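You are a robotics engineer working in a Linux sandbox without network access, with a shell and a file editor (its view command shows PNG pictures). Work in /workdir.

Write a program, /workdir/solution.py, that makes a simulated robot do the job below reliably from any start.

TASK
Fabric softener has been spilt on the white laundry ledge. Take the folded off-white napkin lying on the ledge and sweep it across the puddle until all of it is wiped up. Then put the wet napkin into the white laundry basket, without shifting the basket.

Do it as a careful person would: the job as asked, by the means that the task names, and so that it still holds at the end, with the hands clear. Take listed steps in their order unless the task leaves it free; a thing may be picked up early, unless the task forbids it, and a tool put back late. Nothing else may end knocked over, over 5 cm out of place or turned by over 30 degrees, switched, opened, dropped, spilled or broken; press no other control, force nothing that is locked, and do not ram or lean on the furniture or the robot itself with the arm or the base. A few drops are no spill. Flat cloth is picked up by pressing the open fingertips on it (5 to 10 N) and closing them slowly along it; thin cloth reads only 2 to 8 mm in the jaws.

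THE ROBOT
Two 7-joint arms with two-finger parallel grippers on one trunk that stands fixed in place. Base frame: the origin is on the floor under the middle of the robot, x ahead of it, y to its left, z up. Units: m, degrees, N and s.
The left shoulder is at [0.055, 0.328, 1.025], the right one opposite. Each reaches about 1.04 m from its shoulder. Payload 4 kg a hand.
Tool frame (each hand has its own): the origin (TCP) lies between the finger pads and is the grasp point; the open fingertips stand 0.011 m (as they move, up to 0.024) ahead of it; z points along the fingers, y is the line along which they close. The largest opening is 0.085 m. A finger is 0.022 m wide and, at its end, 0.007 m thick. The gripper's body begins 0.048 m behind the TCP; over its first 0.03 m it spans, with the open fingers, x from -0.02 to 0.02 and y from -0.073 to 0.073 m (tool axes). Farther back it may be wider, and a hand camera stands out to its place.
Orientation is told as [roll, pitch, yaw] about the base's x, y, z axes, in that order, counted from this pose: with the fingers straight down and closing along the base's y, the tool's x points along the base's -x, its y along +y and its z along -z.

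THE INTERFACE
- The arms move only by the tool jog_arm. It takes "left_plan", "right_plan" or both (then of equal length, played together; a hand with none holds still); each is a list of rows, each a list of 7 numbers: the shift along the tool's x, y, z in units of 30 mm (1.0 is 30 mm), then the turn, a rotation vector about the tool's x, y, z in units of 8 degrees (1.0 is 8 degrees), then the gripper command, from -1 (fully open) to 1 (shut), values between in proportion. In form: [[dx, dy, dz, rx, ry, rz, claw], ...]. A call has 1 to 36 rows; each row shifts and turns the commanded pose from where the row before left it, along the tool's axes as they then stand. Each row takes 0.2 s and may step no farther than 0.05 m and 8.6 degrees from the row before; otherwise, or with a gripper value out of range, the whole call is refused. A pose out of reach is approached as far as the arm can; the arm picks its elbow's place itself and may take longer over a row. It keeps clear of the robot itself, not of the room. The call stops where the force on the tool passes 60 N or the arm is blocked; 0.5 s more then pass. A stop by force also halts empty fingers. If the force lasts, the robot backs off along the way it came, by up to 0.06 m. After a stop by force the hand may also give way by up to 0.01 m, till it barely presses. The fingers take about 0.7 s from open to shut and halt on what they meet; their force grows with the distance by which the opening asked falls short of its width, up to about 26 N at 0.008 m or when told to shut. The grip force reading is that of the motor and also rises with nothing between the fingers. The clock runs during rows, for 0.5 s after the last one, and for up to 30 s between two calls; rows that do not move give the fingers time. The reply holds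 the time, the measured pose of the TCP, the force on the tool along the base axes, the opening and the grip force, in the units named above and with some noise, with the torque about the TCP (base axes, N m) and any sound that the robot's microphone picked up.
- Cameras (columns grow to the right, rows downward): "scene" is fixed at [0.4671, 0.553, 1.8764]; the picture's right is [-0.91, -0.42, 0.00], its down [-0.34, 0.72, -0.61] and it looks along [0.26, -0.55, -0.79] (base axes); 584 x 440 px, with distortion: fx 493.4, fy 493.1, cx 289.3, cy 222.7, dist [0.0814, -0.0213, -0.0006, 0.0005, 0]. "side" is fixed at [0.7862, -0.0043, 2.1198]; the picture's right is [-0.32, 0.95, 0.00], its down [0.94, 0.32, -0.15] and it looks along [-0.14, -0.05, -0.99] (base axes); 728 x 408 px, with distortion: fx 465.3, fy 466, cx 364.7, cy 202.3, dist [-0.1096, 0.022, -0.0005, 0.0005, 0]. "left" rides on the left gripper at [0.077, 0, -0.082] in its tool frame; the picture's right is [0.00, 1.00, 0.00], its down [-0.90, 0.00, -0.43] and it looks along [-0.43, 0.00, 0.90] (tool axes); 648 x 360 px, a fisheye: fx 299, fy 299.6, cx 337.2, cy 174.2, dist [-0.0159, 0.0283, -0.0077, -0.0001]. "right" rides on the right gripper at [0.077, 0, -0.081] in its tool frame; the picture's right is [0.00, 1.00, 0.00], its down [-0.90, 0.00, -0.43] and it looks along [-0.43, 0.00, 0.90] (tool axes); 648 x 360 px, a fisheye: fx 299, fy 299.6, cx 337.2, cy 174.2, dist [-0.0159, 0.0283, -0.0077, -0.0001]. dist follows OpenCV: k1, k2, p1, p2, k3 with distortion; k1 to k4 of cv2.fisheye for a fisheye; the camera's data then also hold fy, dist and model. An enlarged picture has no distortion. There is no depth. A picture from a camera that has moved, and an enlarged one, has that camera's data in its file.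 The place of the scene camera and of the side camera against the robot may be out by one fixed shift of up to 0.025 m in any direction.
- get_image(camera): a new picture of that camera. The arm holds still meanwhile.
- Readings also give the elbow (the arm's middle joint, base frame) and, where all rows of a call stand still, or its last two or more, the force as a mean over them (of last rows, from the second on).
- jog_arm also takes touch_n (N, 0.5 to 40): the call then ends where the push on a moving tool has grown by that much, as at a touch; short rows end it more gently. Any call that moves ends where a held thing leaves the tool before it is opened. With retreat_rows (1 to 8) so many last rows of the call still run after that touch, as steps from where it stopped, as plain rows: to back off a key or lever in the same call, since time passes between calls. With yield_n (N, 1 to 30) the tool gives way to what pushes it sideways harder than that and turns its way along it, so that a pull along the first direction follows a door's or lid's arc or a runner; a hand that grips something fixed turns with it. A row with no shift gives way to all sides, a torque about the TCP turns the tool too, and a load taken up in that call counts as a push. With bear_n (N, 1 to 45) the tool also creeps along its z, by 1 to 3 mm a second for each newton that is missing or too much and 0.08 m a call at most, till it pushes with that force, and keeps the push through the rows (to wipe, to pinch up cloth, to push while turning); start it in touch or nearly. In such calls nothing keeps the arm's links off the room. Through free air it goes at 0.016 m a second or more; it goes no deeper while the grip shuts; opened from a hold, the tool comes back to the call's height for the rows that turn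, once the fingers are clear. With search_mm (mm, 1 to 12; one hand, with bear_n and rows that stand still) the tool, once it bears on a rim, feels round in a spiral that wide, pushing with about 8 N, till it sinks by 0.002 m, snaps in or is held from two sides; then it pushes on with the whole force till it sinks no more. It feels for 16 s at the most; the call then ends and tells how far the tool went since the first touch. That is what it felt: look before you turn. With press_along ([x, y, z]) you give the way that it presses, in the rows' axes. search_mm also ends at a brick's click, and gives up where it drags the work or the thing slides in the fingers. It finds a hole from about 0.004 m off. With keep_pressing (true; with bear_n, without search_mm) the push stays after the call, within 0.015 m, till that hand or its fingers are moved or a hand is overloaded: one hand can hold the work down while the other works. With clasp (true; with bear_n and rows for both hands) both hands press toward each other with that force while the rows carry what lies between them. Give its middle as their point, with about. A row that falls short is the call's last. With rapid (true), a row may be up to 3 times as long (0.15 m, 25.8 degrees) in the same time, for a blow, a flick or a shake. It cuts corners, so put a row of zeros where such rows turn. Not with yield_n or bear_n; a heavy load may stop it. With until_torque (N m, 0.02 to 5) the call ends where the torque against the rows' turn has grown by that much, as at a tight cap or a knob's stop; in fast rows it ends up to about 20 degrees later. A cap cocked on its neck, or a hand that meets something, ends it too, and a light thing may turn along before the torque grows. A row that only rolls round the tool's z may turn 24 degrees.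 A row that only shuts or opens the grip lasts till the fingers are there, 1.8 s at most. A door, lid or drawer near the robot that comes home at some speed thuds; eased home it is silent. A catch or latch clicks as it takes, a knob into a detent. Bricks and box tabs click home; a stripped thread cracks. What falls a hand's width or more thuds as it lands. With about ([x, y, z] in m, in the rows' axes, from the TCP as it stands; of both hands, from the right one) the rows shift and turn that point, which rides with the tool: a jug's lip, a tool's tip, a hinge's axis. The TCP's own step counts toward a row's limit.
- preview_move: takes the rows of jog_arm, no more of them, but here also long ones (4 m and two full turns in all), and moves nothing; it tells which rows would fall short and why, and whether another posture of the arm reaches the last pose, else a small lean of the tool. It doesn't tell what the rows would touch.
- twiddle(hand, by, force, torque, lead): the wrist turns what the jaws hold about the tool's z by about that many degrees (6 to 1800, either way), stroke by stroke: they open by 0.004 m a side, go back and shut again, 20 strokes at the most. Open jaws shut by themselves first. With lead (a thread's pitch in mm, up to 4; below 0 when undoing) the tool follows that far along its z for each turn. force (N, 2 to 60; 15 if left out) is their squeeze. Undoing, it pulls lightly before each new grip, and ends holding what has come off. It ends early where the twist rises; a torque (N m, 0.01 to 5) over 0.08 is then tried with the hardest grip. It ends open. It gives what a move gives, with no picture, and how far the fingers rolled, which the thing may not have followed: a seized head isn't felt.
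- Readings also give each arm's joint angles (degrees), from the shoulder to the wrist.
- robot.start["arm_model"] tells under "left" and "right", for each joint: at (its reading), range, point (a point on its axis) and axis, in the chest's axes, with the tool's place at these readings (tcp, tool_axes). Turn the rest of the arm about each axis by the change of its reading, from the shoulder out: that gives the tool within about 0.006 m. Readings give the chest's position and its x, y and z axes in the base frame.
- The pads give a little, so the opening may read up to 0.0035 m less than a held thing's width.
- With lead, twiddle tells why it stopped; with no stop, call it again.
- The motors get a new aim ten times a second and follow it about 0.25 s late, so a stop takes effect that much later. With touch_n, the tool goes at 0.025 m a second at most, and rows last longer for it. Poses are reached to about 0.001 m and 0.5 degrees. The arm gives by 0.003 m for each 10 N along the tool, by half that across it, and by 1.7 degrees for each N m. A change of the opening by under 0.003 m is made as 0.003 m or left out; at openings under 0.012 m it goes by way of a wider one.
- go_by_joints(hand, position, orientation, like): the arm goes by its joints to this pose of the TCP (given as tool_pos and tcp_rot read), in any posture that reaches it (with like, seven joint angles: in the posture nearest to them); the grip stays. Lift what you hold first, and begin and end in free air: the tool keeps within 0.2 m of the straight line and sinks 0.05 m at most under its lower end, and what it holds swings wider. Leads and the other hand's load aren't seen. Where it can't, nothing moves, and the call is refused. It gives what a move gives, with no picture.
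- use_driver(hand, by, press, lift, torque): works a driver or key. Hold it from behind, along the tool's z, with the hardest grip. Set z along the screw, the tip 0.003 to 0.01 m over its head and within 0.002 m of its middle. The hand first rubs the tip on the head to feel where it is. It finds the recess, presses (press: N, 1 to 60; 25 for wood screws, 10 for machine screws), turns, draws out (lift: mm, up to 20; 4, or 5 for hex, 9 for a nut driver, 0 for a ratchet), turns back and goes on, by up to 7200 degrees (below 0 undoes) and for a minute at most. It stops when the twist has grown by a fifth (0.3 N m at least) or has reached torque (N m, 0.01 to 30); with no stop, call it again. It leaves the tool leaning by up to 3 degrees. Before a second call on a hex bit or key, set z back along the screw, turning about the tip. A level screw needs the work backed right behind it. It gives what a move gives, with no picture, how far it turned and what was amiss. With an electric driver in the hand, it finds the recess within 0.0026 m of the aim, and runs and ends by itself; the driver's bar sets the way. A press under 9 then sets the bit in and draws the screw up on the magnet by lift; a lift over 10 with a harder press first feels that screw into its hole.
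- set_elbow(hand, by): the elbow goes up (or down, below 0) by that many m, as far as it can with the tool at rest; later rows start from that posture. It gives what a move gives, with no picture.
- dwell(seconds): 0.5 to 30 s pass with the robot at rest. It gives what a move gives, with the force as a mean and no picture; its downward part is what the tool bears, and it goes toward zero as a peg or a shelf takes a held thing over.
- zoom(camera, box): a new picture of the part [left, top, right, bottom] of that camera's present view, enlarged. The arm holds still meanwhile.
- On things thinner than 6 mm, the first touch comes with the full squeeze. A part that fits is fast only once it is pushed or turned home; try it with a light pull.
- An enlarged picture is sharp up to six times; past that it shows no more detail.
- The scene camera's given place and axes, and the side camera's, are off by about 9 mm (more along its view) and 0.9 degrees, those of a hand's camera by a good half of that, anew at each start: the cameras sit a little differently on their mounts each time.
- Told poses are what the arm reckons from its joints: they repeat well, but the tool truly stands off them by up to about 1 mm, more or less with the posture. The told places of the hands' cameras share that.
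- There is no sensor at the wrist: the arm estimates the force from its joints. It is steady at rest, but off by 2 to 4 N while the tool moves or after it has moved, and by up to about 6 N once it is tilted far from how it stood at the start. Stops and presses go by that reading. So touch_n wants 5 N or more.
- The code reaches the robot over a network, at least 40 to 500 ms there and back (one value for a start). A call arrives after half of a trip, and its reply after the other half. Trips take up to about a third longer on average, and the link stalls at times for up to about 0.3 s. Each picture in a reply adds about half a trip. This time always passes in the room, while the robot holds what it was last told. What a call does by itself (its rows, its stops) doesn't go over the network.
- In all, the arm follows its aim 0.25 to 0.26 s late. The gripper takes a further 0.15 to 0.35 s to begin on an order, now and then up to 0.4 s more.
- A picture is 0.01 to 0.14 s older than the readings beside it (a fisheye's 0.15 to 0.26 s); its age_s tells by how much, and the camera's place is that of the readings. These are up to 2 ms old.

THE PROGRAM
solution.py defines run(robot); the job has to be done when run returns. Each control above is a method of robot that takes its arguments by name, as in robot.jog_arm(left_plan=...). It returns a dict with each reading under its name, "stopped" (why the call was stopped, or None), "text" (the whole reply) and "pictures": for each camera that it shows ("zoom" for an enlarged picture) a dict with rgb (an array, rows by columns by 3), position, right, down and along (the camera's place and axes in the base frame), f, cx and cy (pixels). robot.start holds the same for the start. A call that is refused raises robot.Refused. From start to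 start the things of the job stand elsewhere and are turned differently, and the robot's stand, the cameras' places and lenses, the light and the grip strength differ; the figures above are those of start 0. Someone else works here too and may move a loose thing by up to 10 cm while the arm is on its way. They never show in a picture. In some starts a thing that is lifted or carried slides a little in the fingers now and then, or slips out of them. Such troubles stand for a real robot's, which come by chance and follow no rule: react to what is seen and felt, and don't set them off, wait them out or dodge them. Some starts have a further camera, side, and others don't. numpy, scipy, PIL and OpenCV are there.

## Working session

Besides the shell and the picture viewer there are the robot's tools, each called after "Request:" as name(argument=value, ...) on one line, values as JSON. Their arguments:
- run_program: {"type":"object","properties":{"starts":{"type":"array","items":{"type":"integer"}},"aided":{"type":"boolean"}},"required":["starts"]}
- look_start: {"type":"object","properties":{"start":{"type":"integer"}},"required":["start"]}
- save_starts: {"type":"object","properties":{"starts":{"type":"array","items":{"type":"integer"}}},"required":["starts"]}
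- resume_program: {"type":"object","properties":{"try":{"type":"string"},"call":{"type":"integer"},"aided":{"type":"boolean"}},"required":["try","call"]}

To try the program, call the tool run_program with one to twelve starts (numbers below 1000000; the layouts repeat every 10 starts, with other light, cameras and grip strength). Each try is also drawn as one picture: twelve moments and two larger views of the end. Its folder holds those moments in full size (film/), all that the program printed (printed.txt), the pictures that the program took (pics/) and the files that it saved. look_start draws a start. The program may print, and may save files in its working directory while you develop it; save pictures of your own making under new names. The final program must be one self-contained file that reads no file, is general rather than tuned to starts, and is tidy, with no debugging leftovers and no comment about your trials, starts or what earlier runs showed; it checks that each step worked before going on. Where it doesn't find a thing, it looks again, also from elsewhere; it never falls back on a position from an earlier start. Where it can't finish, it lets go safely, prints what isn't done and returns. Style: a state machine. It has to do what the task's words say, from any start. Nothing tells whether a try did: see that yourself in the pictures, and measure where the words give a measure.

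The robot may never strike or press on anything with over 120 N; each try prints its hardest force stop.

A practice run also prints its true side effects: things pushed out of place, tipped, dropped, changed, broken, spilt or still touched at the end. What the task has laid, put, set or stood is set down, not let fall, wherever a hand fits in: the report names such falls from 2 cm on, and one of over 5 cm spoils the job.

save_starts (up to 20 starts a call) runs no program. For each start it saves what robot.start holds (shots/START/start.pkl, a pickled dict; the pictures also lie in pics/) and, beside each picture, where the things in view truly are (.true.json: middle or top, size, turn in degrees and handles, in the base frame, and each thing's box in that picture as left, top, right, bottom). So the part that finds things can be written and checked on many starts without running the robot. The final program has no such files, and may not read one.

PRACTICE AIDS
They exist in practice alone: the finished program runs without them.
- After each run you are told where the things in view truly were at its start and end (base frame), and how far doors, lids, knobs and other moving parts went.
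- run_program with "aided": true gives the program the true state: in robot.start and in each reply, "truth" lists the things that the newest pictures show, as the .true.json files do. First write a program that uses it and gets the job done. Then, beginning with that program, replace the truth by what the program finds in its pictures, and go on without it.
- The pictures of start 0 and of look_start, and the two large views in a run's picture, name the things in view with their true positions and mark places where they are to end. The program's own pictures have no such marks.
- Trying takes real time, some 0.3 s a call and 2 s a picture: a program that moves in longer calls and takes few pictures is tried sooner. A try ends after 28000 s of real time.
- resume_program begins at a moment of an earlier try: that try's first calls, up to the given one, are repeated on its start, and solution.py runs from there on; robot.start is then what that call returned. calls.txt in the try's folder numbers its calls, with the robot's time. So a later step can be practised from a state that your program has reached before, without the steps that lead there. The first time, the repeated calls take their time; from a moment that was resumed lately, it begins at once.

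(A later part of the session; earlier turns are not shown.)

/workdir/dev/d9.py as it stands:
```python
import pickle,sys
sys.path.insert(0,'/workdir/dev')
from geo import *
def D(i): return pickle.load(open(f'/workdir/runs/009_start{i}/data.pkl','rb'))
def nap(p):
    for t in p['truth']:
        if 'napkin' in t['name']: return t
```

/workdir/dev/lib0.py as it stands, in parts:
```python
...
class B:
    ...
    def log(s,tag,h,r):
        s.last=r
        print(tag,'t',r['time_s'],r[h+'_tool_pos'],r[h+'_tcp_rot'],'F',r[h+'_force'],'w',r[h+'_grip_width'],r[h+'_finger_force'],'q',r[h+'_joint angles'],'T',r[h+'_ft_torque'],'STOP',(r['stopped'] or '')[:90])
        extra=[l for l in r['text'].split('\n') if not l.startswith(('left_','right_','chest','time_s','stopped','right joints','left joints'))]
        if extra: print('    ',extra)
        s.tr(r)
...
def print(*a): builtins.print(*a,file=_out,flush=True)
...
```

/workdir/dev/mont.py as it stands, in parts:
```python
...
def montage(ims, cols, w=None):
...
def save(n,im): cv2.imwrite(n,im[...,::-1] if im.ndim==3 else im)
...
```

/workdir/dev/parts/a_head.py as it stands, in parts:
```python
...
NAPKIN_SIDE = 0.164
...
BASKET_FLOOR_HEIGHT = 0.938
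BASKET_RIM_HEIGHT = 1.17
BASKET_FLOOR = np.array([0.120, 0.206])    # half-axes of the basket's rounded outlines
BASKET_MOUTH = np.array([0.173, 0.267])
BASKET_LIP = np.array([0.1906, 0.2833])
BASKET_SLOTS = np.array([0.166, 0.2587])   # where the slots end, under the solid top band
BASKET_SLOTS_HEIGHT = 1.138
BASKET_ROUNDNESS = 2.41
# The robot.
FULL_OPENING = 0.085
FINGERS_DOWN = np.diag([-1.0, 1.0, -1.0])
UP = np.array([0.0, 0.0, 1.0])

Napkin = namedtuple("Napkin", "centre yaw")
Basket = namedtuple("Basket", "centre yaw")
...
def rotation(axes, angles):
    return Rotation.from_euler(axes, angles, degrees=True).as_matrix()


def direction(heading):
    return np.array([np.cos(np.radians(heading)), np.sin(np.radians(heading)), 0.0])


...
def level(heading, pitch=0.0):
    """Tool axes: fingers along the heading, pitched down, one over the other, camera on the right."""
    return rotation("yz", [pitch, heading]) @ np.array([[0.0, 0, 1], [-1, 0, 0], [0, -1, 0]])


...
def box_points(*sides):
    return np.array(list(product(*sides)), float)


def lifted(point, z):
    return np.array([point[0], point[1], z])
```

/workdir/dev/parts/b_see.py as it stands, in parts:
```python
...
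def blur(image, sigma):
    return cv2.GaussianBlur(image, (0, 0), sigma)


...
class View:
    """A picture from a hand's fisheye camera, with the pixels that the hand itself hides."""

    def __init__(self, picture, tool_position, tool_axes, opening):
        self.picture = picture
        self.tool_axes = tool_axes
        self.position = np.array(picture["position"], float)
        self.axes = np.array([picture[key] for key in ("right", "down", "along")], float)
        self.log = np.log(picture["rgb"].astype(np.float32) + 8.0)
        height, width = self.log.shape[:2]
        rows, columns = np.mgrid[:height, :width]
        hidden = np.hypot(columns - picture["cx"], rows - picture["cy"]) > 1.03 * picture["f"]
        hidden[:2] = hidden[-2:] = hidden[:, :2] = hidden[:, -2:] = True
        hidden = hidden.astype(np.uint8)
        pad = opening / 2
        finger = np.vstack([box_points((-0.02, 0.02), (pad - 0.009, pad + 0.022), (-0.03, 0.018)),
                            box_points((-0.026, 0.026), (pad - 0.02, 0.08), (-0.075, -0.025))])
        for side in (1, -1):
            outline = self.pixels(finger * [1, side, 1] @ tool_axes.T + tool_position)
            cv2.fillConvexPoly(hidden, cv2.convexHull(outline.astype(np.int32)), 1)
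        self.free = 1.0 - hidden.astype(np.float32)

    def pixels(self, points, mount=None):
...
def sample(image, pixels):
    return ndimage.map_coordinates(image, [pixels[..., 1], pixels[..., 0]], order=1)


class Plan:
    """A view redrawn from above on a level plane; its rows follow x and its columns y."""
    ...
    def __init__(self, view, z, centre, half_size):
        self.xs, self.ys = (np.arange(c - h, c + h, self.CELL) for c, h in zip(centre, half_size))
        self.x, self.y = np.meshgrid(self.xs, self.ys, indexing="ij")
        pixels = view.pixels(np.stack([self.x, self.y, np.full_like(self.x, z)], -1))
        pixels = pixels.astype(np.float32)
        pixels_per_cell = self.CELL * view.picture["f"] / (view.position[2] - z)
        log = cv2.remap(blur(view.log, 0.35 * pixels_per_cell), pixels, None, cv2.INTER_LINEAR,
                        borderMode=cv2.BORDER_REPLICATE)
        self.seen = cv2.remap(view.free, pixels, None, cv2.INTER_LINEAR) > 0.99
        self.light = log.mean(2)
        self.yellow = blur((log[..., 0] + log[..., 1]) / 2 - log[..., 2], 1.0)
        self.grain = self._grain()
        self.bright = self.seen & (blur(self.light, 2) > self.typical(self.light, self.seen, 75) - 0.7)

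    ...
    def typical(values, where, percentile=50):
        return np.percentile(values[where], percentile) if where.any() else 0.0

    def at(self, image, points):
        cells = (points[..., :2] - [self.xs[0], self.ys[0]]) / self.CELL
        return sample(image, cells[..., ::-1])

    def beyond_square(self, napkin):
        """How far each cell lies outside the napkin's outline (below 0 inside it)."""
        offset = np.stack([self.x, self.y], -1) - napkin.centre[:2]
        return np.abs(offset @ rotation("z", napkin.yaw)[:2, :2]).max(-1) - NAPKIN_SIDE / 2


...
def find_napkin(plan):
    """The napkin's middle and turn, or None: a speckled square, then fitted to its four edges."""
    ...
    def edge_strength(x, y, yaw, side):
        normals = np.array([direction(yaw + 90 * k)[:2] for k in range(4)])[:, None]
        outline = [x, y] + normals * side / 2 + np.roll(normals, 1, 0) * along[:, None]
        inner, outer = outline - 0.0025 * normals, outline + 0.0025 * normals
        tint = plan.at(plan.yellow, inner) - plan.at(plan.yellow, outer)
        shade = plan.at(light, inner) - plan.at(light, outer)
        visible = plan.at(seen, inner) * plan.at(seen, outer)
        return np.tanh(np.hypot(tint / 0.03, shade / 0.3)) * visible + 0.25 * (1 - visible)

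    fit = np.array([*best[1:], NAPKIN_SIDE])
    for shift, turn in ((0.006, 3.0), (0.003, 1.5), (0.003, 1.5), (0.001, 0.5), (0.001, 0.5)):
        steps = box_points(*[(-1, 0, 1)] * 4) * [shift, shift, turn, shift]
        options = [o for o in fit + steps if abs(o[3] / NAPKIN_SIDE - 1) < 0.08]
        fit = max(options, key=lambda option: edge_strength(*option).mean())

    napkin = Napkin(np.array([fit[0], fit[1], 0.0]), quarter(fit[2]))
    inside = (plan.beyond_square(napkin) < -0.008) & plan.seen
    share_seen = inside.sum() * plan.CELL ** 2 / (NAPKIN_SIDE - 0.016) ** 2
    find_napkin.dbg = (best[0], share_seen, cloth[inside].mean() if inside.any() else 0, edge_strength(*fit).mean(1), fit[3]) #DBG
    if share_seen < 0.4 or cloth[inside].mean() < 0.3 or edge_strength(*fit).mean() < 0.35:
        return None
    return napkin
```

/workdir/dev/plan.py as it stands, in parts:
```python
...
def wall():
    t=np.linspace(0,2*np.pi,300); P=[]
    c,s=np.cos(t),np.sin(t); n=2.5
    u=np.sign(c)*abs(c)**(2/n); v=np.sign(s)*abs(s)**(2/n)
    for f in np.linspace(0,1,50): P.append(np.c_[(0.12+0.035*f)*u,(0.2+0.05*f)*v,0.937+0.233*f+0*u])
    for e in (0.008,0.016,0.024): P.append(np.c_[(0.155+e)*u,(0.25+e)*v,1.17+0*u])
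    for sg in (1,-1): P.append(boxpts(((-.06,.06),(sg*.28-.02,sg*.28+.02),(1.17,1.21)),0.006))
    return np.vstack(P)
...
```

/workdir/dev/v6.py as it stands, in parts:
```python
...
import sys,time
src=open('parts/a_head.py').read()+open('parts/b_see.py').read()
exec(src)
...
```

View /workdir/dev/o.png

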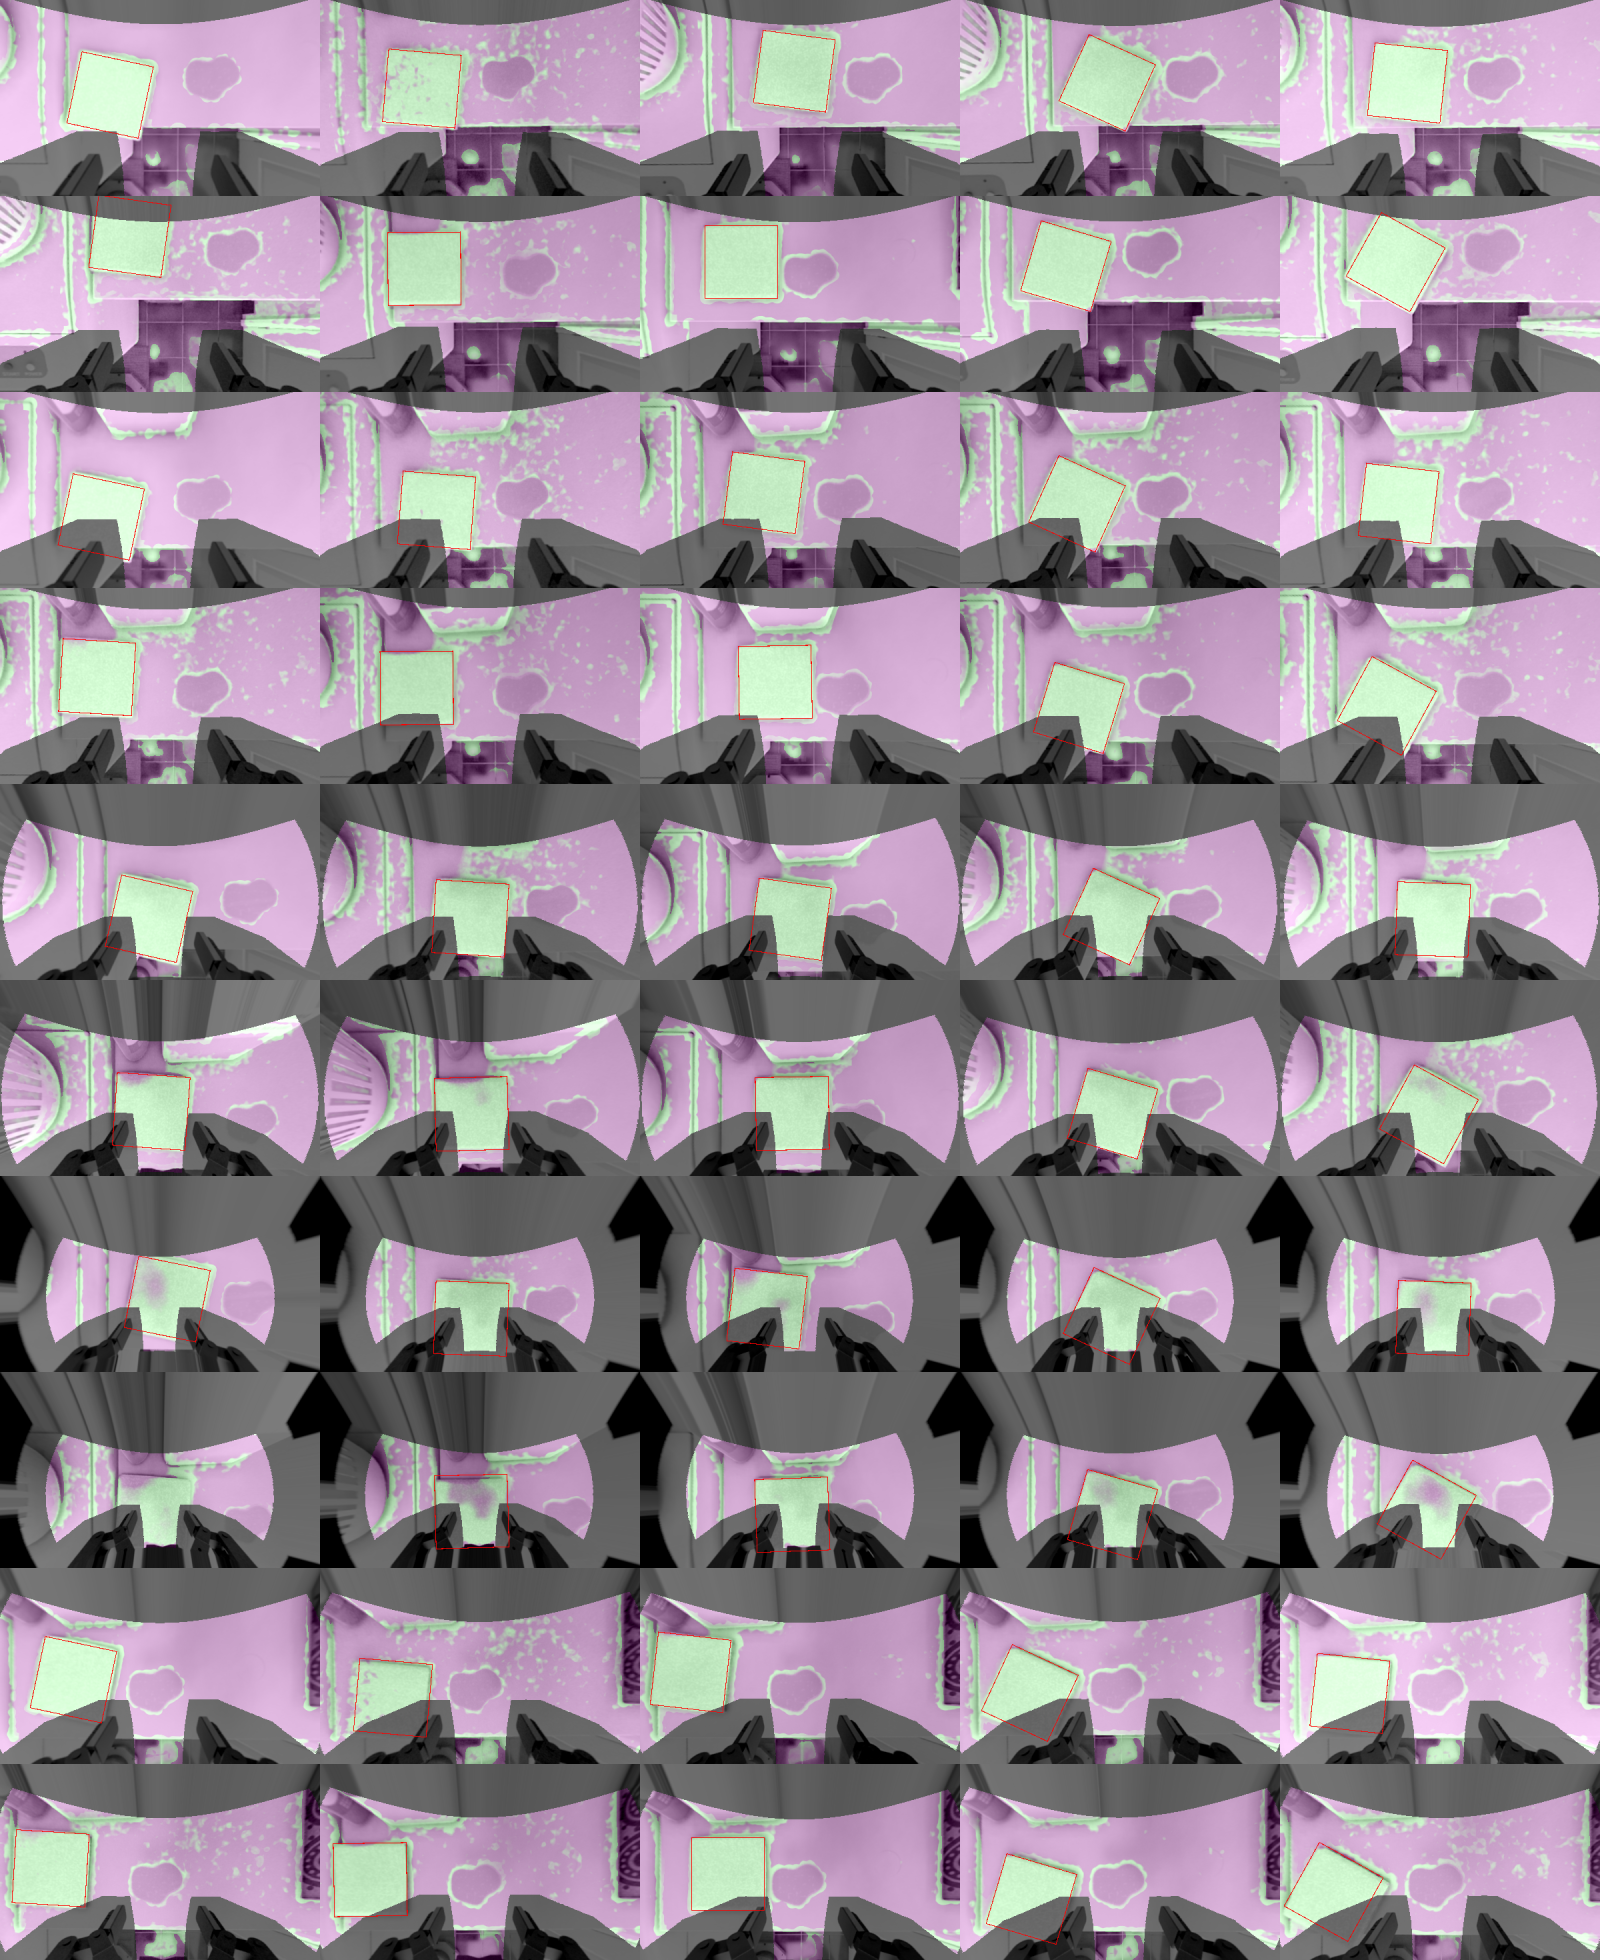

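```bash
cd /workdir/dev; python3 - <<'E'
s=open('parts/b_see.py').read()
s=s.replace('''    def __init__(self, picture, tool_position, tool_axes, opening):''','''    def __init__(self, picture, tool_position, tool_axes, opening, load=None):''')
old=s[s.index("        pad = opening / 2\n"):s.index("        self.free =")]
new='''        pad = opening / 2
        finger = [box_points((-0.016, 0.016), (pad - 0.007, pad + 0.02), (-0.03, 0.015)),
                  box_points((-0.022, 0.022), (pad - 0.012, pad + 0.036), (-0.07, -0.026))]
        parts = finger + [part * [1, -1, 1] for part in finger] + ([] if load is None else [load])
        for part in parts:
            outline = self.pixels(part @ tool_axes.T + tool_position)
            cv2.fillConvexPoly(hidden, cv2.convexHull(outline.astype(np.int32)), 1)
'''
s=s.replace(old,new).replace("self.seen, 75) - 0.7)","self.seen, 75) - 1.0)")
s=s.replace('''    fit = np.array([*best[1:], NAPKIN_SIDE])
''','''    side = NAPKIN_SIDE + 0.004    # with its contact shadow
    fit = np.array([*best[1:], side])
''').replace('''        options = [o for o in fit + steps if abs(o[3] / NAPKIN_SIDE - 1) < 0.08]
        fit = max(options, key=lambda option: edge_strength(*option).mean())
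''','''        fit = max(fit + steps, key=lambda o: edge_strength(*o).mean() - 400 * (o[3] - side) ** 2)
''')
s+='''

class Ledge:
    """The ledge's own frame, from the corner where its front edge meets the washer."""

    def __init__(self, corner, yaw):
        self.corner, self.yaw = np.array(corner[:2]), yaw
        self.axes = rotation("z", yaw)[:2, :2]

    def point(self, inward, leftward, z=0.0):
        return lifted(self.corner + self.axes @ [inward, leftward], z)

    def measure(self, points):
        """(inward, leftward) of base-frame points."""
        return (points[..., :2] - self.corner) @ self.axes


def find_ledge(plan, napkin):
    """The front edge, where the dark floor ends, and the left end, where the cream washer begins."""
    clear = plan.seen if napkin is None else plan.seen & (plan.beyond_square(napkin) > 0.008)
    light = blur(plan.light, 1.0)
    dark = (light < plan.typical(light, plan.seen, 75) - 0.5).astype(np.float32)
    floor_before = np.roll(ndimage.uniform_filter1d(dark, 11, axis=0), 8, 0) > 0.7
    top_behind = np.roll(ndimage.uniform_filter1d(dark, 41, axis=0), -23, 0) < 0.05
    step = np.where(clear & floor_before & top_behind, np.gradient(light, axis=0), 0.0)
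    found = step.max(0) > 0.08
    xs, ys = plan.xs[step.argmax(0)][found], plan.ys[found]
    if len(xs) < 40:
        return None
    lines = [(slope, x) for slope in np.linspace(-0.1, 0.1, 21) for x in (xs - slope * ys)[::5]]
    on_line = max((np.abs(xs - slope * ys - x) < 0.002 for slope, x in lines), key=np.sum)
    if on_line.sum() < 40:
        return None
    slope, x0 = np.polyfit(ys[on_line], xs[on_line], 1)
    edge = Ledge([x0, 0.0], -np.degrees(np.arctan(slope)))

    leftward = np.arange(ys[on_line].max() + 0.03, plan.ys[-1] - 0.02, plan.CELL)
    if len(leftward) == 0:
        return None
    across = np.stack(np.meshgrid(np.arange(0.01, 0.22, 0.005), leftward), -1) @ edge.axes.T + edge.corner
    left, right = across + 0.006 * edge.axes[:, 1], across - 0.006 * edge.axes[:, 1]
    yellow, usable = blur(plan.yellow, 1.5), clear.astype(np.float32)
    visible = plan.at(usable, left) * plan.at(usable, right)
    rise = np.tanh((plan.at(yellow, left) - plan.at(yellow, right)) / 0.03)
    score = (rise * visible).sum(1) / (visible.sum(1) + 8)
    find_ledge.dbg = (on_line.sum(), score.max(), np.sort(score[abs(leftward-leftward[score.argmax()])>0.02])[-1]) #DBG
    if score.max() < 0.35:
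        return None
    return Ledge(edge.point(0.0, leftward[score.argmax()]), edge.yaw)


def bare_ledge(plan, ledge, napkin):
    """The cells that show the free front strip of the ledge."""
    inward, leftward = np.moveaxis(ledge.measure(np.stack([plan.x, plan.y], -1)), -1, 0)
    bare = plan.bright & (inward > 0.012) & (inward < 0.225) & (leftward < -0.03) & (leftward > -0.62)
    return bare if napkin is None else bare & (plan.beyond_square(napkin) > 0.006)


def mean_over(values, where, sigma):
    weight = where.astype(np.float32)
    return blur(values * weight, sigma) / (blur(weight, sigma) + 1e-6)


def find_liquid(plan, bare):
    """The cells of bluish, sharply outlined patches on the bare ledge."""
    dry = bare & (plan.yellow > plan.typical(plan.yellow, bare) - 0.03)
    blue = mean_over(plan.yellow, dry, 20) - mean_over(plan.yellow, bare, 1.2)
    patches, count = ndimage.label(bare & (blue > 0.03))
    liquid = np.zeros_like(bare)
    for label in range(1, count + 1):
        patch = patches == label
        if patch.sum() < 12:
            continue
        inner = patch & ~ndimage.binary_erosion(patch, iterations=4)
        outer = bare & ~patch & ndimage.binary_dilation(patch, iterations=4)
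        if outer.any() and np.median(blue[inner]) - np.median(blue[outer]) > 0.022:
            liquid |= patch
    return liquid


def basket_outline(half_axes, z, count=120):
    """A level ring of the basket in its own frame."""
    angle = np.linspace(0, 2 * np.pi, count, endpoint=False)
    unit = np.stack([np.cos(angle), np.sin(angle)], -1)
    unit /= np.linalg.norm(unit, ord=BASKET_ROUNDNESS, axis=1, keepdims=True)
    return np.column_stack([unit * half_axes, np.full(count, z)])


def in_room(points, basket):
    return points @ rotation("z", basket.yaw).T + basket.centre


def search_basket(view, near, mount):
    """The rough place at which the basket's solid top band stands out from its slots and the wall."""
    light = blur(view.log.mean(2), 2.5)
    rings = np.stack([basket_outline(BASKET_MOUTH, 1.16, 48),
                      basket_outline(BASKET_LIP + 0.015, BASKET_RIM_HEIGHT, 48),
                      basket_outline(BASKET_SLOTS - 0.004, BASKET_SLOTS_HEIGHT - 0.018, 48)])
    shifts = box_points(np.arange(-0.14, 0.141, 0.01), np.arange(-0.14, 0.141, 0.01), [0.0]) + lifted(near, 0.0)
    best = (-np.inf, None)
    for yaw in range(-20, 21, 5):
        pixels = view.pixels(rings @ rotation("z", yaw).T + shifts[:, None, None], mount)
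        values, visible = sample(light, pixels), sample(view.free, pixels)
        contrast = np.tanh((values[:, :1] - values[:, 1:]) / 0.4) * visible[:, :1] * visible[:, 1:]
        score = contrast.mean((1, 2))
        if score.max() > best[0]:
            best = (score.max(), Basket(shifts[score.argmax()], yaw))
    return best[1]


def basket_marks(view, basket, mount, window):
    """Where the lip, the slots' upper ends and the floor's outline are seen near their expected places.

    Returns the points in the basket's frame, their pixels, the pixels' normals and the number sought.
    """
    light = blur(view.log.mean(2), 0.8)
    steps = np.arange(-window, window + 0.1, 0.5)
    marks, sought = [], 0
    for half_axes, z, kind in ((BASKET_LIP, BASKET_RIM_HEIGHT, "darkens"),
                               (BASKET_SLOTS, BASKET_SLOTS_HEIGHT, "brightens"),
                               (BASKET_FLOOR, BASKET_FLOOR_HEIGHT, "dark line")):
        ring = basket_outline(half_axes, z)
        pixels = view.pixels(in_room(ring, basket), mount)
        normals = (np.roll(pixels, -1, 0) - np.roll(pixels, 1, 0))[:, ::-1] * [1, -1]
        outward = view.pixels(in_room(ring * [1.02, 1.02, 1], basket), mount) - pixels
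        normals *= (np.sign((normals * outward).sum(1)) / np.linalg.norm(normals, axis=1))[:, None]
        wide = np.arange(-window - 4, window + 4.1, 0.5)
        probes = pixels[:, None] + normals[:, None] * wide[:, None]
        profile = ndimage.gaussian_filter1d(sample(light, probes), 1.0, axis=0, mode="wrap")
        if kind == "dark line":
            response = 16 * ndimage.gaussian_filter1d(profile, 3, axis=1, order=2)
        else:
            response = np.gradient(profile, axis=1) * (1 if kind == "brightens" else -0.5)
        response = response[:, 8:-8]
        side = ring[:, 0] / half_axes[0]
        visible = (sample(view.free, probes).min(1) > 0.99) & (
            np.abs(side) > 0.3 if kind == "darkens" else side > -0.2)
        peak = response.argmax(1)
        good = visible & (response.max(1) > 0.009) & (peak > 0) & (peak < len(steps) - 1)
        marks.append((ring[good], (pixels + normals * steps[peak, None])[good], normals[good]))
        sought += visible.sum()
    return (*(np.vstack(part) for part in zip(*marks)), sought)


def fit_basket(views, basket, mount, mount_slack):
    """Fit the basket's place, and the camera's seat on the tool within its slack, to the views.

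    Returns the basket, or None where the outlines do not match, and the camera's seat.
    """
    slack = mount_slack * np.array([1, 1, 1, 1.8, 1.8, 1.8])

    def unpack(values):
        return Basket(lifted(values, 0.0), np.degrees(values[2])), mount + values[3:] * slack

    def misses(values, marks):
        place, seat = unpack(values)
        return np.concatenate([((view.pixels(in_room(points, place), seat) - pixels) * normals).sum(1)
                               for view, (points, pixels, normals, _) in zip(views, marks)] + [values[3:]])

    values = np.array([*basket.centre[:2], np.radians(basket.yaw), *np.zeros(6)])
    for window in (12, 12, 8, 5, 3):
        marks = [basket_marks(view, *unpack(values), window) for view in views]
        values = optimize.least_squares(misses, values, args=(marks,), loss="soft_l1", f_scale=0.7,
                                        x_scale="jac", max_nfev=15).x
    matched = (np.abs(misses(values, marks)[:-6]) < 1.0).sum()
    fit_basket.dbg = (matched, sum(mark[3] for mark in marks)) #DBG
    if matched < 40 or matched < 0.5 * sum(mark[3] for mark in marks):
        return None, mount
    return unpack(values)
'''
open('parts/b_see.py','w').write(s)
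E
cat > v7.py <<'E'
from d9 import *
import sys,time
exec(open('parts/a_head.py').read()+open('parts/b_see.py').read())
np.set_printoptions(legacy='1.25',suppress=True)
ims=[]
for name in ('first','survey'):
  for i in range(20,30):
    d=D(i); p=d[name]; v=View(p,*p['pose'],0.085); t0=time.time()
    c=(v.position[0]+0.07,v.position[1])
    n=find_napkin(Plan(v,0.911,c,(0.22,0.4))); pl=Plan(v,0.9,c,(0.22,0.4)); L=find_ledge(pl,n)
    bare=bare_ledge(pl,L,n); liq=find_liquid(pl,bare)
    print(name,i,(L.corner-d['off'][:2]).round(3),round(L.yaw,2),np.round(find_ledge.dbg,2),liq.sum(),(np.array([pl.x[liq].min(),pl.x[liq].max(),pl.y[liq].min(),pl.y[liq].max()])-d['off'][[0,0,1,1]]).round(3),round(time.time()-t0,2))
    im=np.dstack([np.clip((pl.light-3)*100,0,255)]*3); im[bare,1]*=1.15; im[liq,2]=255; im[~pl.seen]*=0.5
    if n: im[abs(pl.beyond_square(n))<0.0008]=(255,0,0)
    ims.append(im[::-1,::-1].clip(0,255).astype(np.uint8))
save('o.png',montage(ims,4,1500))
Z=np.zeros(6)
for i in range(20,30):
    d=D(i); c=d['off']+[.835,.185,0]
    V={k:View(d[k],*d[k]['pose'],0.085) for k in ('bfirst','bsurvey','bcarry1','bcarry2')}
    f=lambda b: None if b is None else (((b.centre-c)[:2]*1000).round(0),round(b.yaw,1))
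    t0=time.time(); out=[]
    for k in ('bfirst','bcarry1'):
        if k=='bfirst' and d[k]['pose'][0][0]<0.55: continue
        b0=search_basket(V[k],c+[.05,-.06,0],Z); b,m=fit_basket([V[k]],b0,Z,0.005); out+=[k,f(b0),f(b),fit_basket.dbg]
        if k=='bfirst':
            b,m=fit_basket([V[k],V['bcarry1']],b0,Z,0.005); out+=['both',f(b),fit_basket.dbg]
    print(i,*out,round(time.time()-t0,2))
E
python3 v7.py
```

```text
first 20 [ 0.653 -0.116] -0.18 [144.     0.79   0.15] 3818 [ 0.72   0.816 -0.513 -0.395] 0.14
first 21 [ 0.651 -0.115] 0.67 [139.     0.83   0.33] 3696 [ 0.721  0.817 -0.505 -0.388] 0.15
first 22 [ 0.65  -0.123] 0.65 [183.     0.83   0.18] 3700 [ 0.719  0.814 -0.51  -0.393] 0.13
first 23 [ 0.653 -0.124] 0.83 [125.     0.83   0.61] 3556 [ 0.722  0.815 -0.505 -0.39 ] 0.13
first 24 [ 0.652 -0.127] 0.51 [162.     0.83   0.5 ] 3679 [ 0.721  0.814 -0.514 -0.396] 0.13
first 25 [ 0.661 -0.071] -0.44 [173.     0.47   0.42] 3618 [ 0.725  0.818 -0.508 -0.391] 0.13
first 26 [ 0.653 -0.128] 0.55 [161.     0.41   0.28] 3934 [ 0.719  0.878 -0.503 -0.157] 0.13
first 27 [ 0.656 -0.128] -0.03 [190.     0.81   0.15] 3586 [ 0.721  0.814 -0.512 -0.397] 0.13
first 28 [ 0.655 -0.128] 0.02 [150.     0.83   0.39] 3626 [ 0.722  0.815 -0.514 -0.397] 0.12
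first 29 [ 0.652 -0.113] 0.01 [170.     0.79   0.11] 3955 [ 0.722  0.82  -0.515 -0.394] 0.13
survey 20 [ 0.655 -0.115] -0.93 [62.    0.79  0.12] 3793 [ 0.718  0.813 -0.514 -0.394] 0.13
survey 21 [ 0.632 -0.126] 5.1 [51.    0.78  0.16] 3646 [ 0.722  0.815 -0.505 -0.388] 0.13
survey 22 [ 0.653 -0.123] -0.01 [90.    0.83  0.2 ] 3684 [ 0.719  0.812 -0.51  -0.393] 0.14
survey 23 [ 0.655 -0.124] 0.8 [75.    0.83  0.57] 3548 [ 0.724  0.817 -0.508 -0.392] 0.14
survey 24 [ 0.656 -0.127] 0.03 [88.    0.83  0.48] 3668 [ 0.722  0.815 -0.514 -0.397] 0.13
survey 25 [ 0.665 -0.122] -0.02 [77.    0.55  0.41] 3592 [ 0.73   0.821 -0.507 -0.391] 0.13
survey 26 [ 0.657 -0.128] 0.46 [90.    0.35  0.19] 3514 [ 0.722  0.813 -0.505 -0.391] 0.13
survey 27 [ 0.658 -0.126] -0.04 [71.    0.82  0.16] 3568 [ 0.723  0.816 -0.51  -0.394] 0.13
survey 28 [ 0.659 -0.127] -0.09 [63.    0.83  0.37] 3647 [ 0.724  0.817 -0.513 -0.396] 0.14
survey 29 [ 0.654 -0.109] 0.04 [86.    0.79  0.13] 3952 [ 0.721  0.819 -0.514 -0.391] 0.13
20 bfirst (array([0., 0.]), -5) (array([-3.,  3.]), 0.1) (195, 212) both (array([-3., -3.]), 0.4) (342, 361) bcarry1 (array([ 20., -30.]), -15) (array([ -6., -11.]), 0.1) (147, 147) 0.48
21 bcarry1 (array([20.,  0.]), -10) (array([10., -3.]), 0.5) (144, 153) 0.16
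22 bcarry1 (array([-10., -20.]), 0) (array([  1., -10.]), 0.9) (143, 152) 0.16
23 bfirst (array([-10., -10.]), 0) (array([1., 4.]), -0.2) (194, 210) both (array([ 0., -1.]), 0.8) (350, 359) bcarry1 (array([10.,  0.]), -10) (array([ 1., -3.]), 1.3) (146, 150) 0.44
24 bcarry1 (array([ 30., -20.]), -15) (array([1., 1.]), 0.9) (148, 150) 0.17
25 bfirst (array([  0., -20.]), 0) (array([-6., -3.]), -0.5) (202, 224) both (array([ 3., -4.]), 0.4) (348, 368) bcarry1 (array([-10., -30.]), -20) (array([-6., -8.]), 0.7) (144, 145) 0.45
26 bfirst (array([0., 0.]), -5) (array([ 1., 10.]), 0.0) (194, 211) both (array([-1., -2.]), 0.7) (338, 362) bcarry1 (array([ 20., -20.]), -15) (array([ 1., -8.]), 1.3) (142, 148) 0.45
27 bcarry1 (array([ 10., -20.]), -10) (array([-2., -5.]), 0.7) (145, 150) 0.17
28 bcarry1 (array([ 10., -20.]), -10) (array([-8., -6.]), 1.2) (144, 149) 0.17
29 bfirst (array([  0., -10.]), -5) (array([4., 0.]), -0.4) (185, 220) both (array([-1., -3.]), 1.3) (342, 371) bcarry1 (array([ 10., -10.]), -5) (array([ 3., -9.]), 0.9) (143, 150) 0.46
```

View /workdir/dev/o.png

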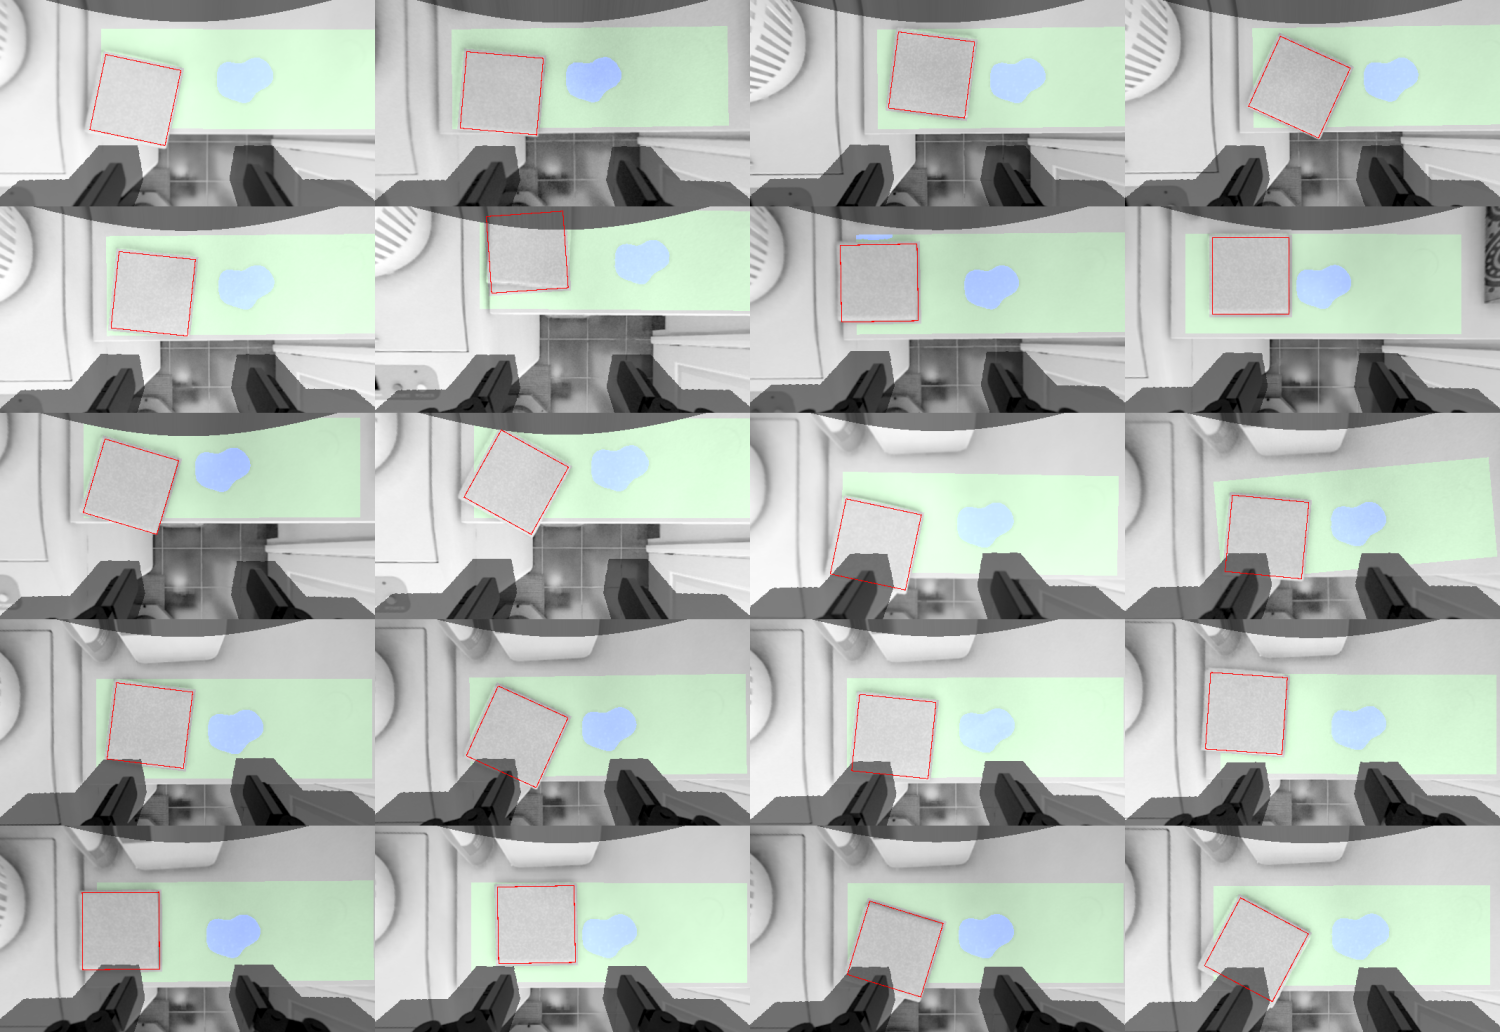

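```bash
cd /workdir/dev; python3 - <<'E'
s=open('parts/b_see.py').read()
s=s.replace("if len(xs) < 40:","if len(xs) < 60:").replace("if on_line.sum() < 40:","if on_line.sum() < 60:")
old=s[s.index("    left, right = across +"):s.index("    score = (rise * visible)")]
new='''    left, right = across + 0.009 * edge.axes[:, 1], across - 0.009 * edge.axes[:, 1]
    cream = ndimage.uniform_filter1d(blur(plan.yellow / 0.03 + plan.light / 0.4, 1.0), 7, axis=1)
    usable = ndimage.minimum_filter1d(clear, 7, axis=1).astype(np.float32)
    visible = plan.at(usable, left) * plan.at(usable, right)
    rise = np.tanh((plan.at(cream, left) - plan.at(cream, right)) / 2)
'''
s=s.replace(old,new)
s=s.replace('''        outer = bare & ~patch & ndimage.binary_dilation(patch, iterations=4)
        if outer.any() and np.median(blue[inner]) - np.median(blue[outer]) > 0.022:
''','''        outer = ~patch & ndimage.binary_dilation(patch, iterations=4)
        if bare[outer].mean() > 0.4 and np.median(blue[inner]) - np.median(blue[outer & bare]) > 0.022:
''')
open('parts/b_see.py','w').write(s)
E
cat > parts/c_plan.py <<'E'


# ---------------------------------------------------------------- planning the way into the basket

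def hand_points(opening):
    """Points on the hand's and the wrist's outline, in the tool frame."""
    def spread(low, high):
        return np.linspace(low, high, int((high - low) / 0.014) + 2)

    pad, knuckle = opening / 2 + 0.014, 0.064 + 0.1 * opening
    boxes = [((-0.011, 0.011), (-pad, pad), (-0.02, 0.024)),
             ((-0.02, 0.02), (-knuckle, knuckle), (-0.085, -0.045)),
             ((0.055, 0.105), (-0.018, 0.018), (-0.115, -0.068)),
             ((0.03, 0.082), (-0.046, 0.046), (-0.165, -0.135)),
             ((-0.072, -0.03), (-0.02, 0.02), (-0.115, -0.07))]
    points = [box_points(spread(*x), y, spread(*z)) for x, y, z in boxes]
    for z in np.arange(-0.08, -0.33, -0.014):
        radius = np.interp(-z, [0.13, 0.15, 0.21, 0.23], [0.043, 0.047, 0.047, 0.056])
        points.append([radius * direction(angle) + z * UP for angle in range(0, 360, 30)])
    return np.vstack(points)


def basket_clearance(points, basket):
    """The least distance from the points to the basket's wall and rim; below 0 where they cut it."""
    local = (points - basket.centre) @ rotation("z", basket.yaw)
    height = np.clip((local[:, 2:] - BASKET_FLOOR_HEIGHT) / (BASKET_RIM_HEIGHT - BASKET_FLOOR_HEIGHT), 0, 1)
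    half_axes = BASKET_FLOOR + height * (BASKET_MOUTH - BASKET_FLOOR)
    unit = np.abs(local[:, :2]) / half_axes + 1e-9
    radius = np.linalg.norm(unit, ord=BASKET_ROUNDNESS, axis=1)
    steepness = np.linalg.norm((unit / radius[:, None]) ** (BASKET_ROUNDNESS - 1) / half_axes, axis=1)
    inside = (1 - radius) / steepness
    above = local[:, 2] - BASKET_RIM_HEIGHT - 0.04 * (unit[:, 1] > 0.92)    # handles at the ends
    return np.where(above > 0, np.hypot(above, np.maximum(inside, 0)), np.maximum(inside, above)).min()


def plan_set_down(basket, load):
    """The left hand's way from over the basket to where the held napkin's edge meets its floor.

    Chooses the heading, pitch and place that leave the most room to the basket and to the end of the
    arm's reach. Returns a function from the way's fraction (0 to 1) to the pose, and that room.
    """
    outline = np.vstack([hand_points(RELEASE_OPENING), load])

    def way_of(choice):
        heading, pitch, x, y = choice
        depth = (load @ level(heading, pitch).T)[:, 2].min()
        end = lifted(basket.centre + [x, y, 0], BASKET_FLOOR_HEIGHT - depth)
        start = lifted(end - 0.05 * direction(heading), CARRY_HEIGHT)
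        return lambda part: (start + part * (end - start), level(heading, ENTRY_PITCH + part * (pitch - ENTRY_PITCH)))

    def room(choice):
        least = np.inf
        for position, axes in map(way_of(choice), (0.0, 0.4, 0.6, 0.8, 1.0)):
            slack = ARM_REACH - np.linalg.norm(position - WRIST_TO_TOOL * axes[:, 2] - LEFT_SHOULDER)
            least = min(least, 4 * slack, basket_clearance(outline @ axes.T + position, basket))
        return least

    def cost(choice):
        return -room(choice) + 2e-4 * abs(choice[0] + 10) + 0.03 * abs(choice[3])

    guesses = sorted(box_points((-30, -10), (46, 52, 58), (-0.03, 0.0), (0.0, 0.04)), key=cost)
    corners = np.vstack([np.zeros(4), np.diag([8.0, 3.0, 0.015, 0.03])])
    fits = [optimize.minimize(cost, guess, method="Nelder-Mead",
                              options={"initial_simplex": guess + corners, "maxfev": 200}) for guess in guesses[:2]]
    best = min(fits, key=lambda fit: fit.fun).x
    plan_set_down.dbg = best #DBG
    return way_of(best), room(best)
E
python3 - <<'E'
s=open('/workdir/dev/parts/a_head.py').read()
s=s.replace('''FULL_OPENING = 0.085
''','''LEFT_SHOULDER = np.array([0.055, 0.328, 1.025])
ARM_REACH = 0.735                          # from the shoulder to the wrist
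WRIST_TO_TOOL = 0.3095
FULL_OPENING = 0.085
''').replace('''Napkin = named''','''# How the work is done.
RELEASE_OPENING = 0.05
CARRY_HEIGHT = BASKET_RIM_HEIGHT + 0.125
ENTRY_PITCH = 25.0

Napkin = named''')
open('/workdir/dev/parts/a_head.py','w').write(s)
E
python3 v7.py | head -20; cat > t3.py <<'E'
import time
exec(open('parts/a_head.py').read()+open('parts/b_see.py').read()+open('parts/c_plan.py').read())
np.set_printoptions(legacy='1.25',suppress=True)
for rot in (0,12,45):
  c=box_points((-.082,.082),(-.007,.007),(-.082,.082))@rotation('y',rot).T+[0,0,0.07 if rot<40 else .09]
  for off in ((0,0),(0,.1),(0,-.05),(.05,-.05),(.05,.05),(.05,-.1),(.1,0),(.1,-.1),(.1,.1),(-.05,0)):
    t=time.time(); w,r=plan_set_down(Basket(np.array([.835+off[0],.185+off[1],0]),0),c); print(rot,off,round(r,4),plan_set_down.dbg.round(3),w(1)[0].round(3),round(time.time()-t,2))
E
python3 t3.py
```

```text
first 20 [ 0.653 -0.111] -0.18 [144.     0.67   0.2 ] 3818 [ 0.72   0.816 -0.513 -0.395] 0.14
first 21 [ 0.651 -0.11 ] 0.67 [139.     0.7    0.12] 3696 [ 0.721  0.817 -0.505 -0.388] 0.14
first 22 [ 0.65  -0.117] 0.65 [183.     0.72   0.25] 3700 [ 0.719  0.814 -0.51  -0.393] 0.13
first 23 [ 0.653 -0.118] 0.83 [125.     0.74   0.11] 3556 [ 0.722  0.815 -0.505 -0.39 ] 0.13
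first 24 [ 0.652 -0.123] 0.51 [162.     0.7    0.13] 3679 [ 0.721  0.814 -0.514 -0.396] 0.13
first 25 [ 0.66  -0.118] -0.44 [173.     0.36   0.13] 3618 [ 0.725  0.818 -0.508 -0.391] 0.13
0 (0, 0) 0.0411 [-2.358 62.426 -0.004  0.   ] [0.831 0.185 1.076] 0.18
0 (0, 0.1) 0.0416 [-6.888 64.366 -0.004 -0.008] [0.831 0.277 1.078] 0.19
0 (0, -0.05) 0.0389 [-1.694 60.786 -0.005  0.001] [0.83  0.136 1.074] 0.18
0 (0.05, -0.05) 0.0289 [-1.162 56.055 -0.013  0.034] [0.872 0.169 1.068] 0.18
0 (0.05, 0.05) 0.0353 [ 0.081 57.076 -0.008  0.005] [0.877 0.24  1.069] 0.18
0 (0.05, -0.1) 0.0226 [-3.23  54.362 -0.012  0.034] [0.873 0.119 1.066] 0.18
0 (0.1, 0) 0.0079 [-8.522 48.949 -0.005  0.   ] [0.93  0.185 1.057] 0.18
0 (0.1, -0.1) 0.0029 [-8.147 49.338 -0.014  0.063] [0.921 0.148 1.058] 0.18
0 (0.1, 0.1) 0.0125 [-7.063 50.437 -0.006  0.   ] [0.929 0.285 1.06 ] 0.18
0 (-0.05, 0) 0.0472 [-9.289 69.126 -0.002  0.   ] [0.783 0.185 1.083] 0.18
12 (0, 0) 0.0406 [-0.47  62.067 -0.008  0.009] [0.827 0.194 1.089] 0.18
12 (0, 0.1) 0.0451 [ 7.282 62.491 -0.002 -0.   ] [0.833 0.285 1.09 ] 0.18
12 (0, -0.05) 0.038 [-0.144 60.186 -0.009  0.003] [0.826 0.138 1.087] 0.19
12 (0.05, -0.05) 0.0288 [ 1.174 54.394 -0.014  0.016] [0.871 0.151 1.078] 0.19
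12 (0.05, 0.05) 0.0329 [ 0.114 56.543 -0.011 -0.003] [0.874 0.232 1.081] 0.18
12 (0.05, -0.1) 0.0243 [-3.281 54.758 -0.018  0.044] [0.867 0.129 1.079] 0.18
12 (0.1, 0) 0.0129 [-1.942 51.252 -0.018  0.061] [0.917 0.246 1.073] 0.18
12 (0.1, -0.1) 0.0032 [-7.185 48.167 -0.014  0.052] [0.921 0.137 1.067] 0.18
12 (0.1, 0.1) 0.0161 [ 1.172 51.769 -0.019  0.021] [0.916 0.306 1.074] 0.18
12 (-0.05, 0) 0.052 [ 6.293 66.602  0.001 -0.   ] [0.786 0.185 1.094] 0.18
45 (0, 0) 0.0444 [-32.06   59.097  -0.019   0.005] [0.816 0.19  1.118] 0.18
45 (0, 0.1) 0.0408 [-9.991 62.71  -0.02  -0.   ] [0.815 0.285 1.124] 0.18
45 (0, -0.05) 0.0425 [-30.832  58.61   -0.019   0.009] [0.816 0.144 1.117] 0.18
45 (0.05, -0.05) 0.0264 [-10.041  55.145  -0.026   0.026] [0.859 0.161 1.111] 0.18
45 (0.05, 0.05) 0.0289 [-9.999 56.503 -0.025  0.   ] [0.86  0.235 1.114] 0.18
45 (0.05, -0.1) 0.0241 [-10.001  54.014  -0.027   0.037] [0.858 0.122 1.109] 0.18
45 (0.1, 0) 0.0162 [-5.392 50.735 -0.03   0.051] [0.905 0.236 1.102] 0.18
45 (0.1, -0.1) 0.0096 [-4.641 49.465 -0.035  0.068] [0.9   0.153 1.099] 0.17
45 (0.1, 0.1) 0.018 [-3.514 51.266 -0.03   0.01 ] [0.905 0.295 1.103] 0.18
45 (-0.05, 0) 0.0567 [-33.764  65.071  -0.015   0.   ] [0.77  0.185 1.128] 0.18Traceback (most recent call last):
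  File "/workdir/dev/v7.py", line 11, in <module>
    bare=bare_ledge(pl,L,n); liq=find_liquid(pl,bare)
  File "<string>", line 278, in bare_ledge
AttributeError: 'NoneType' object has no attribute 'measure'
```

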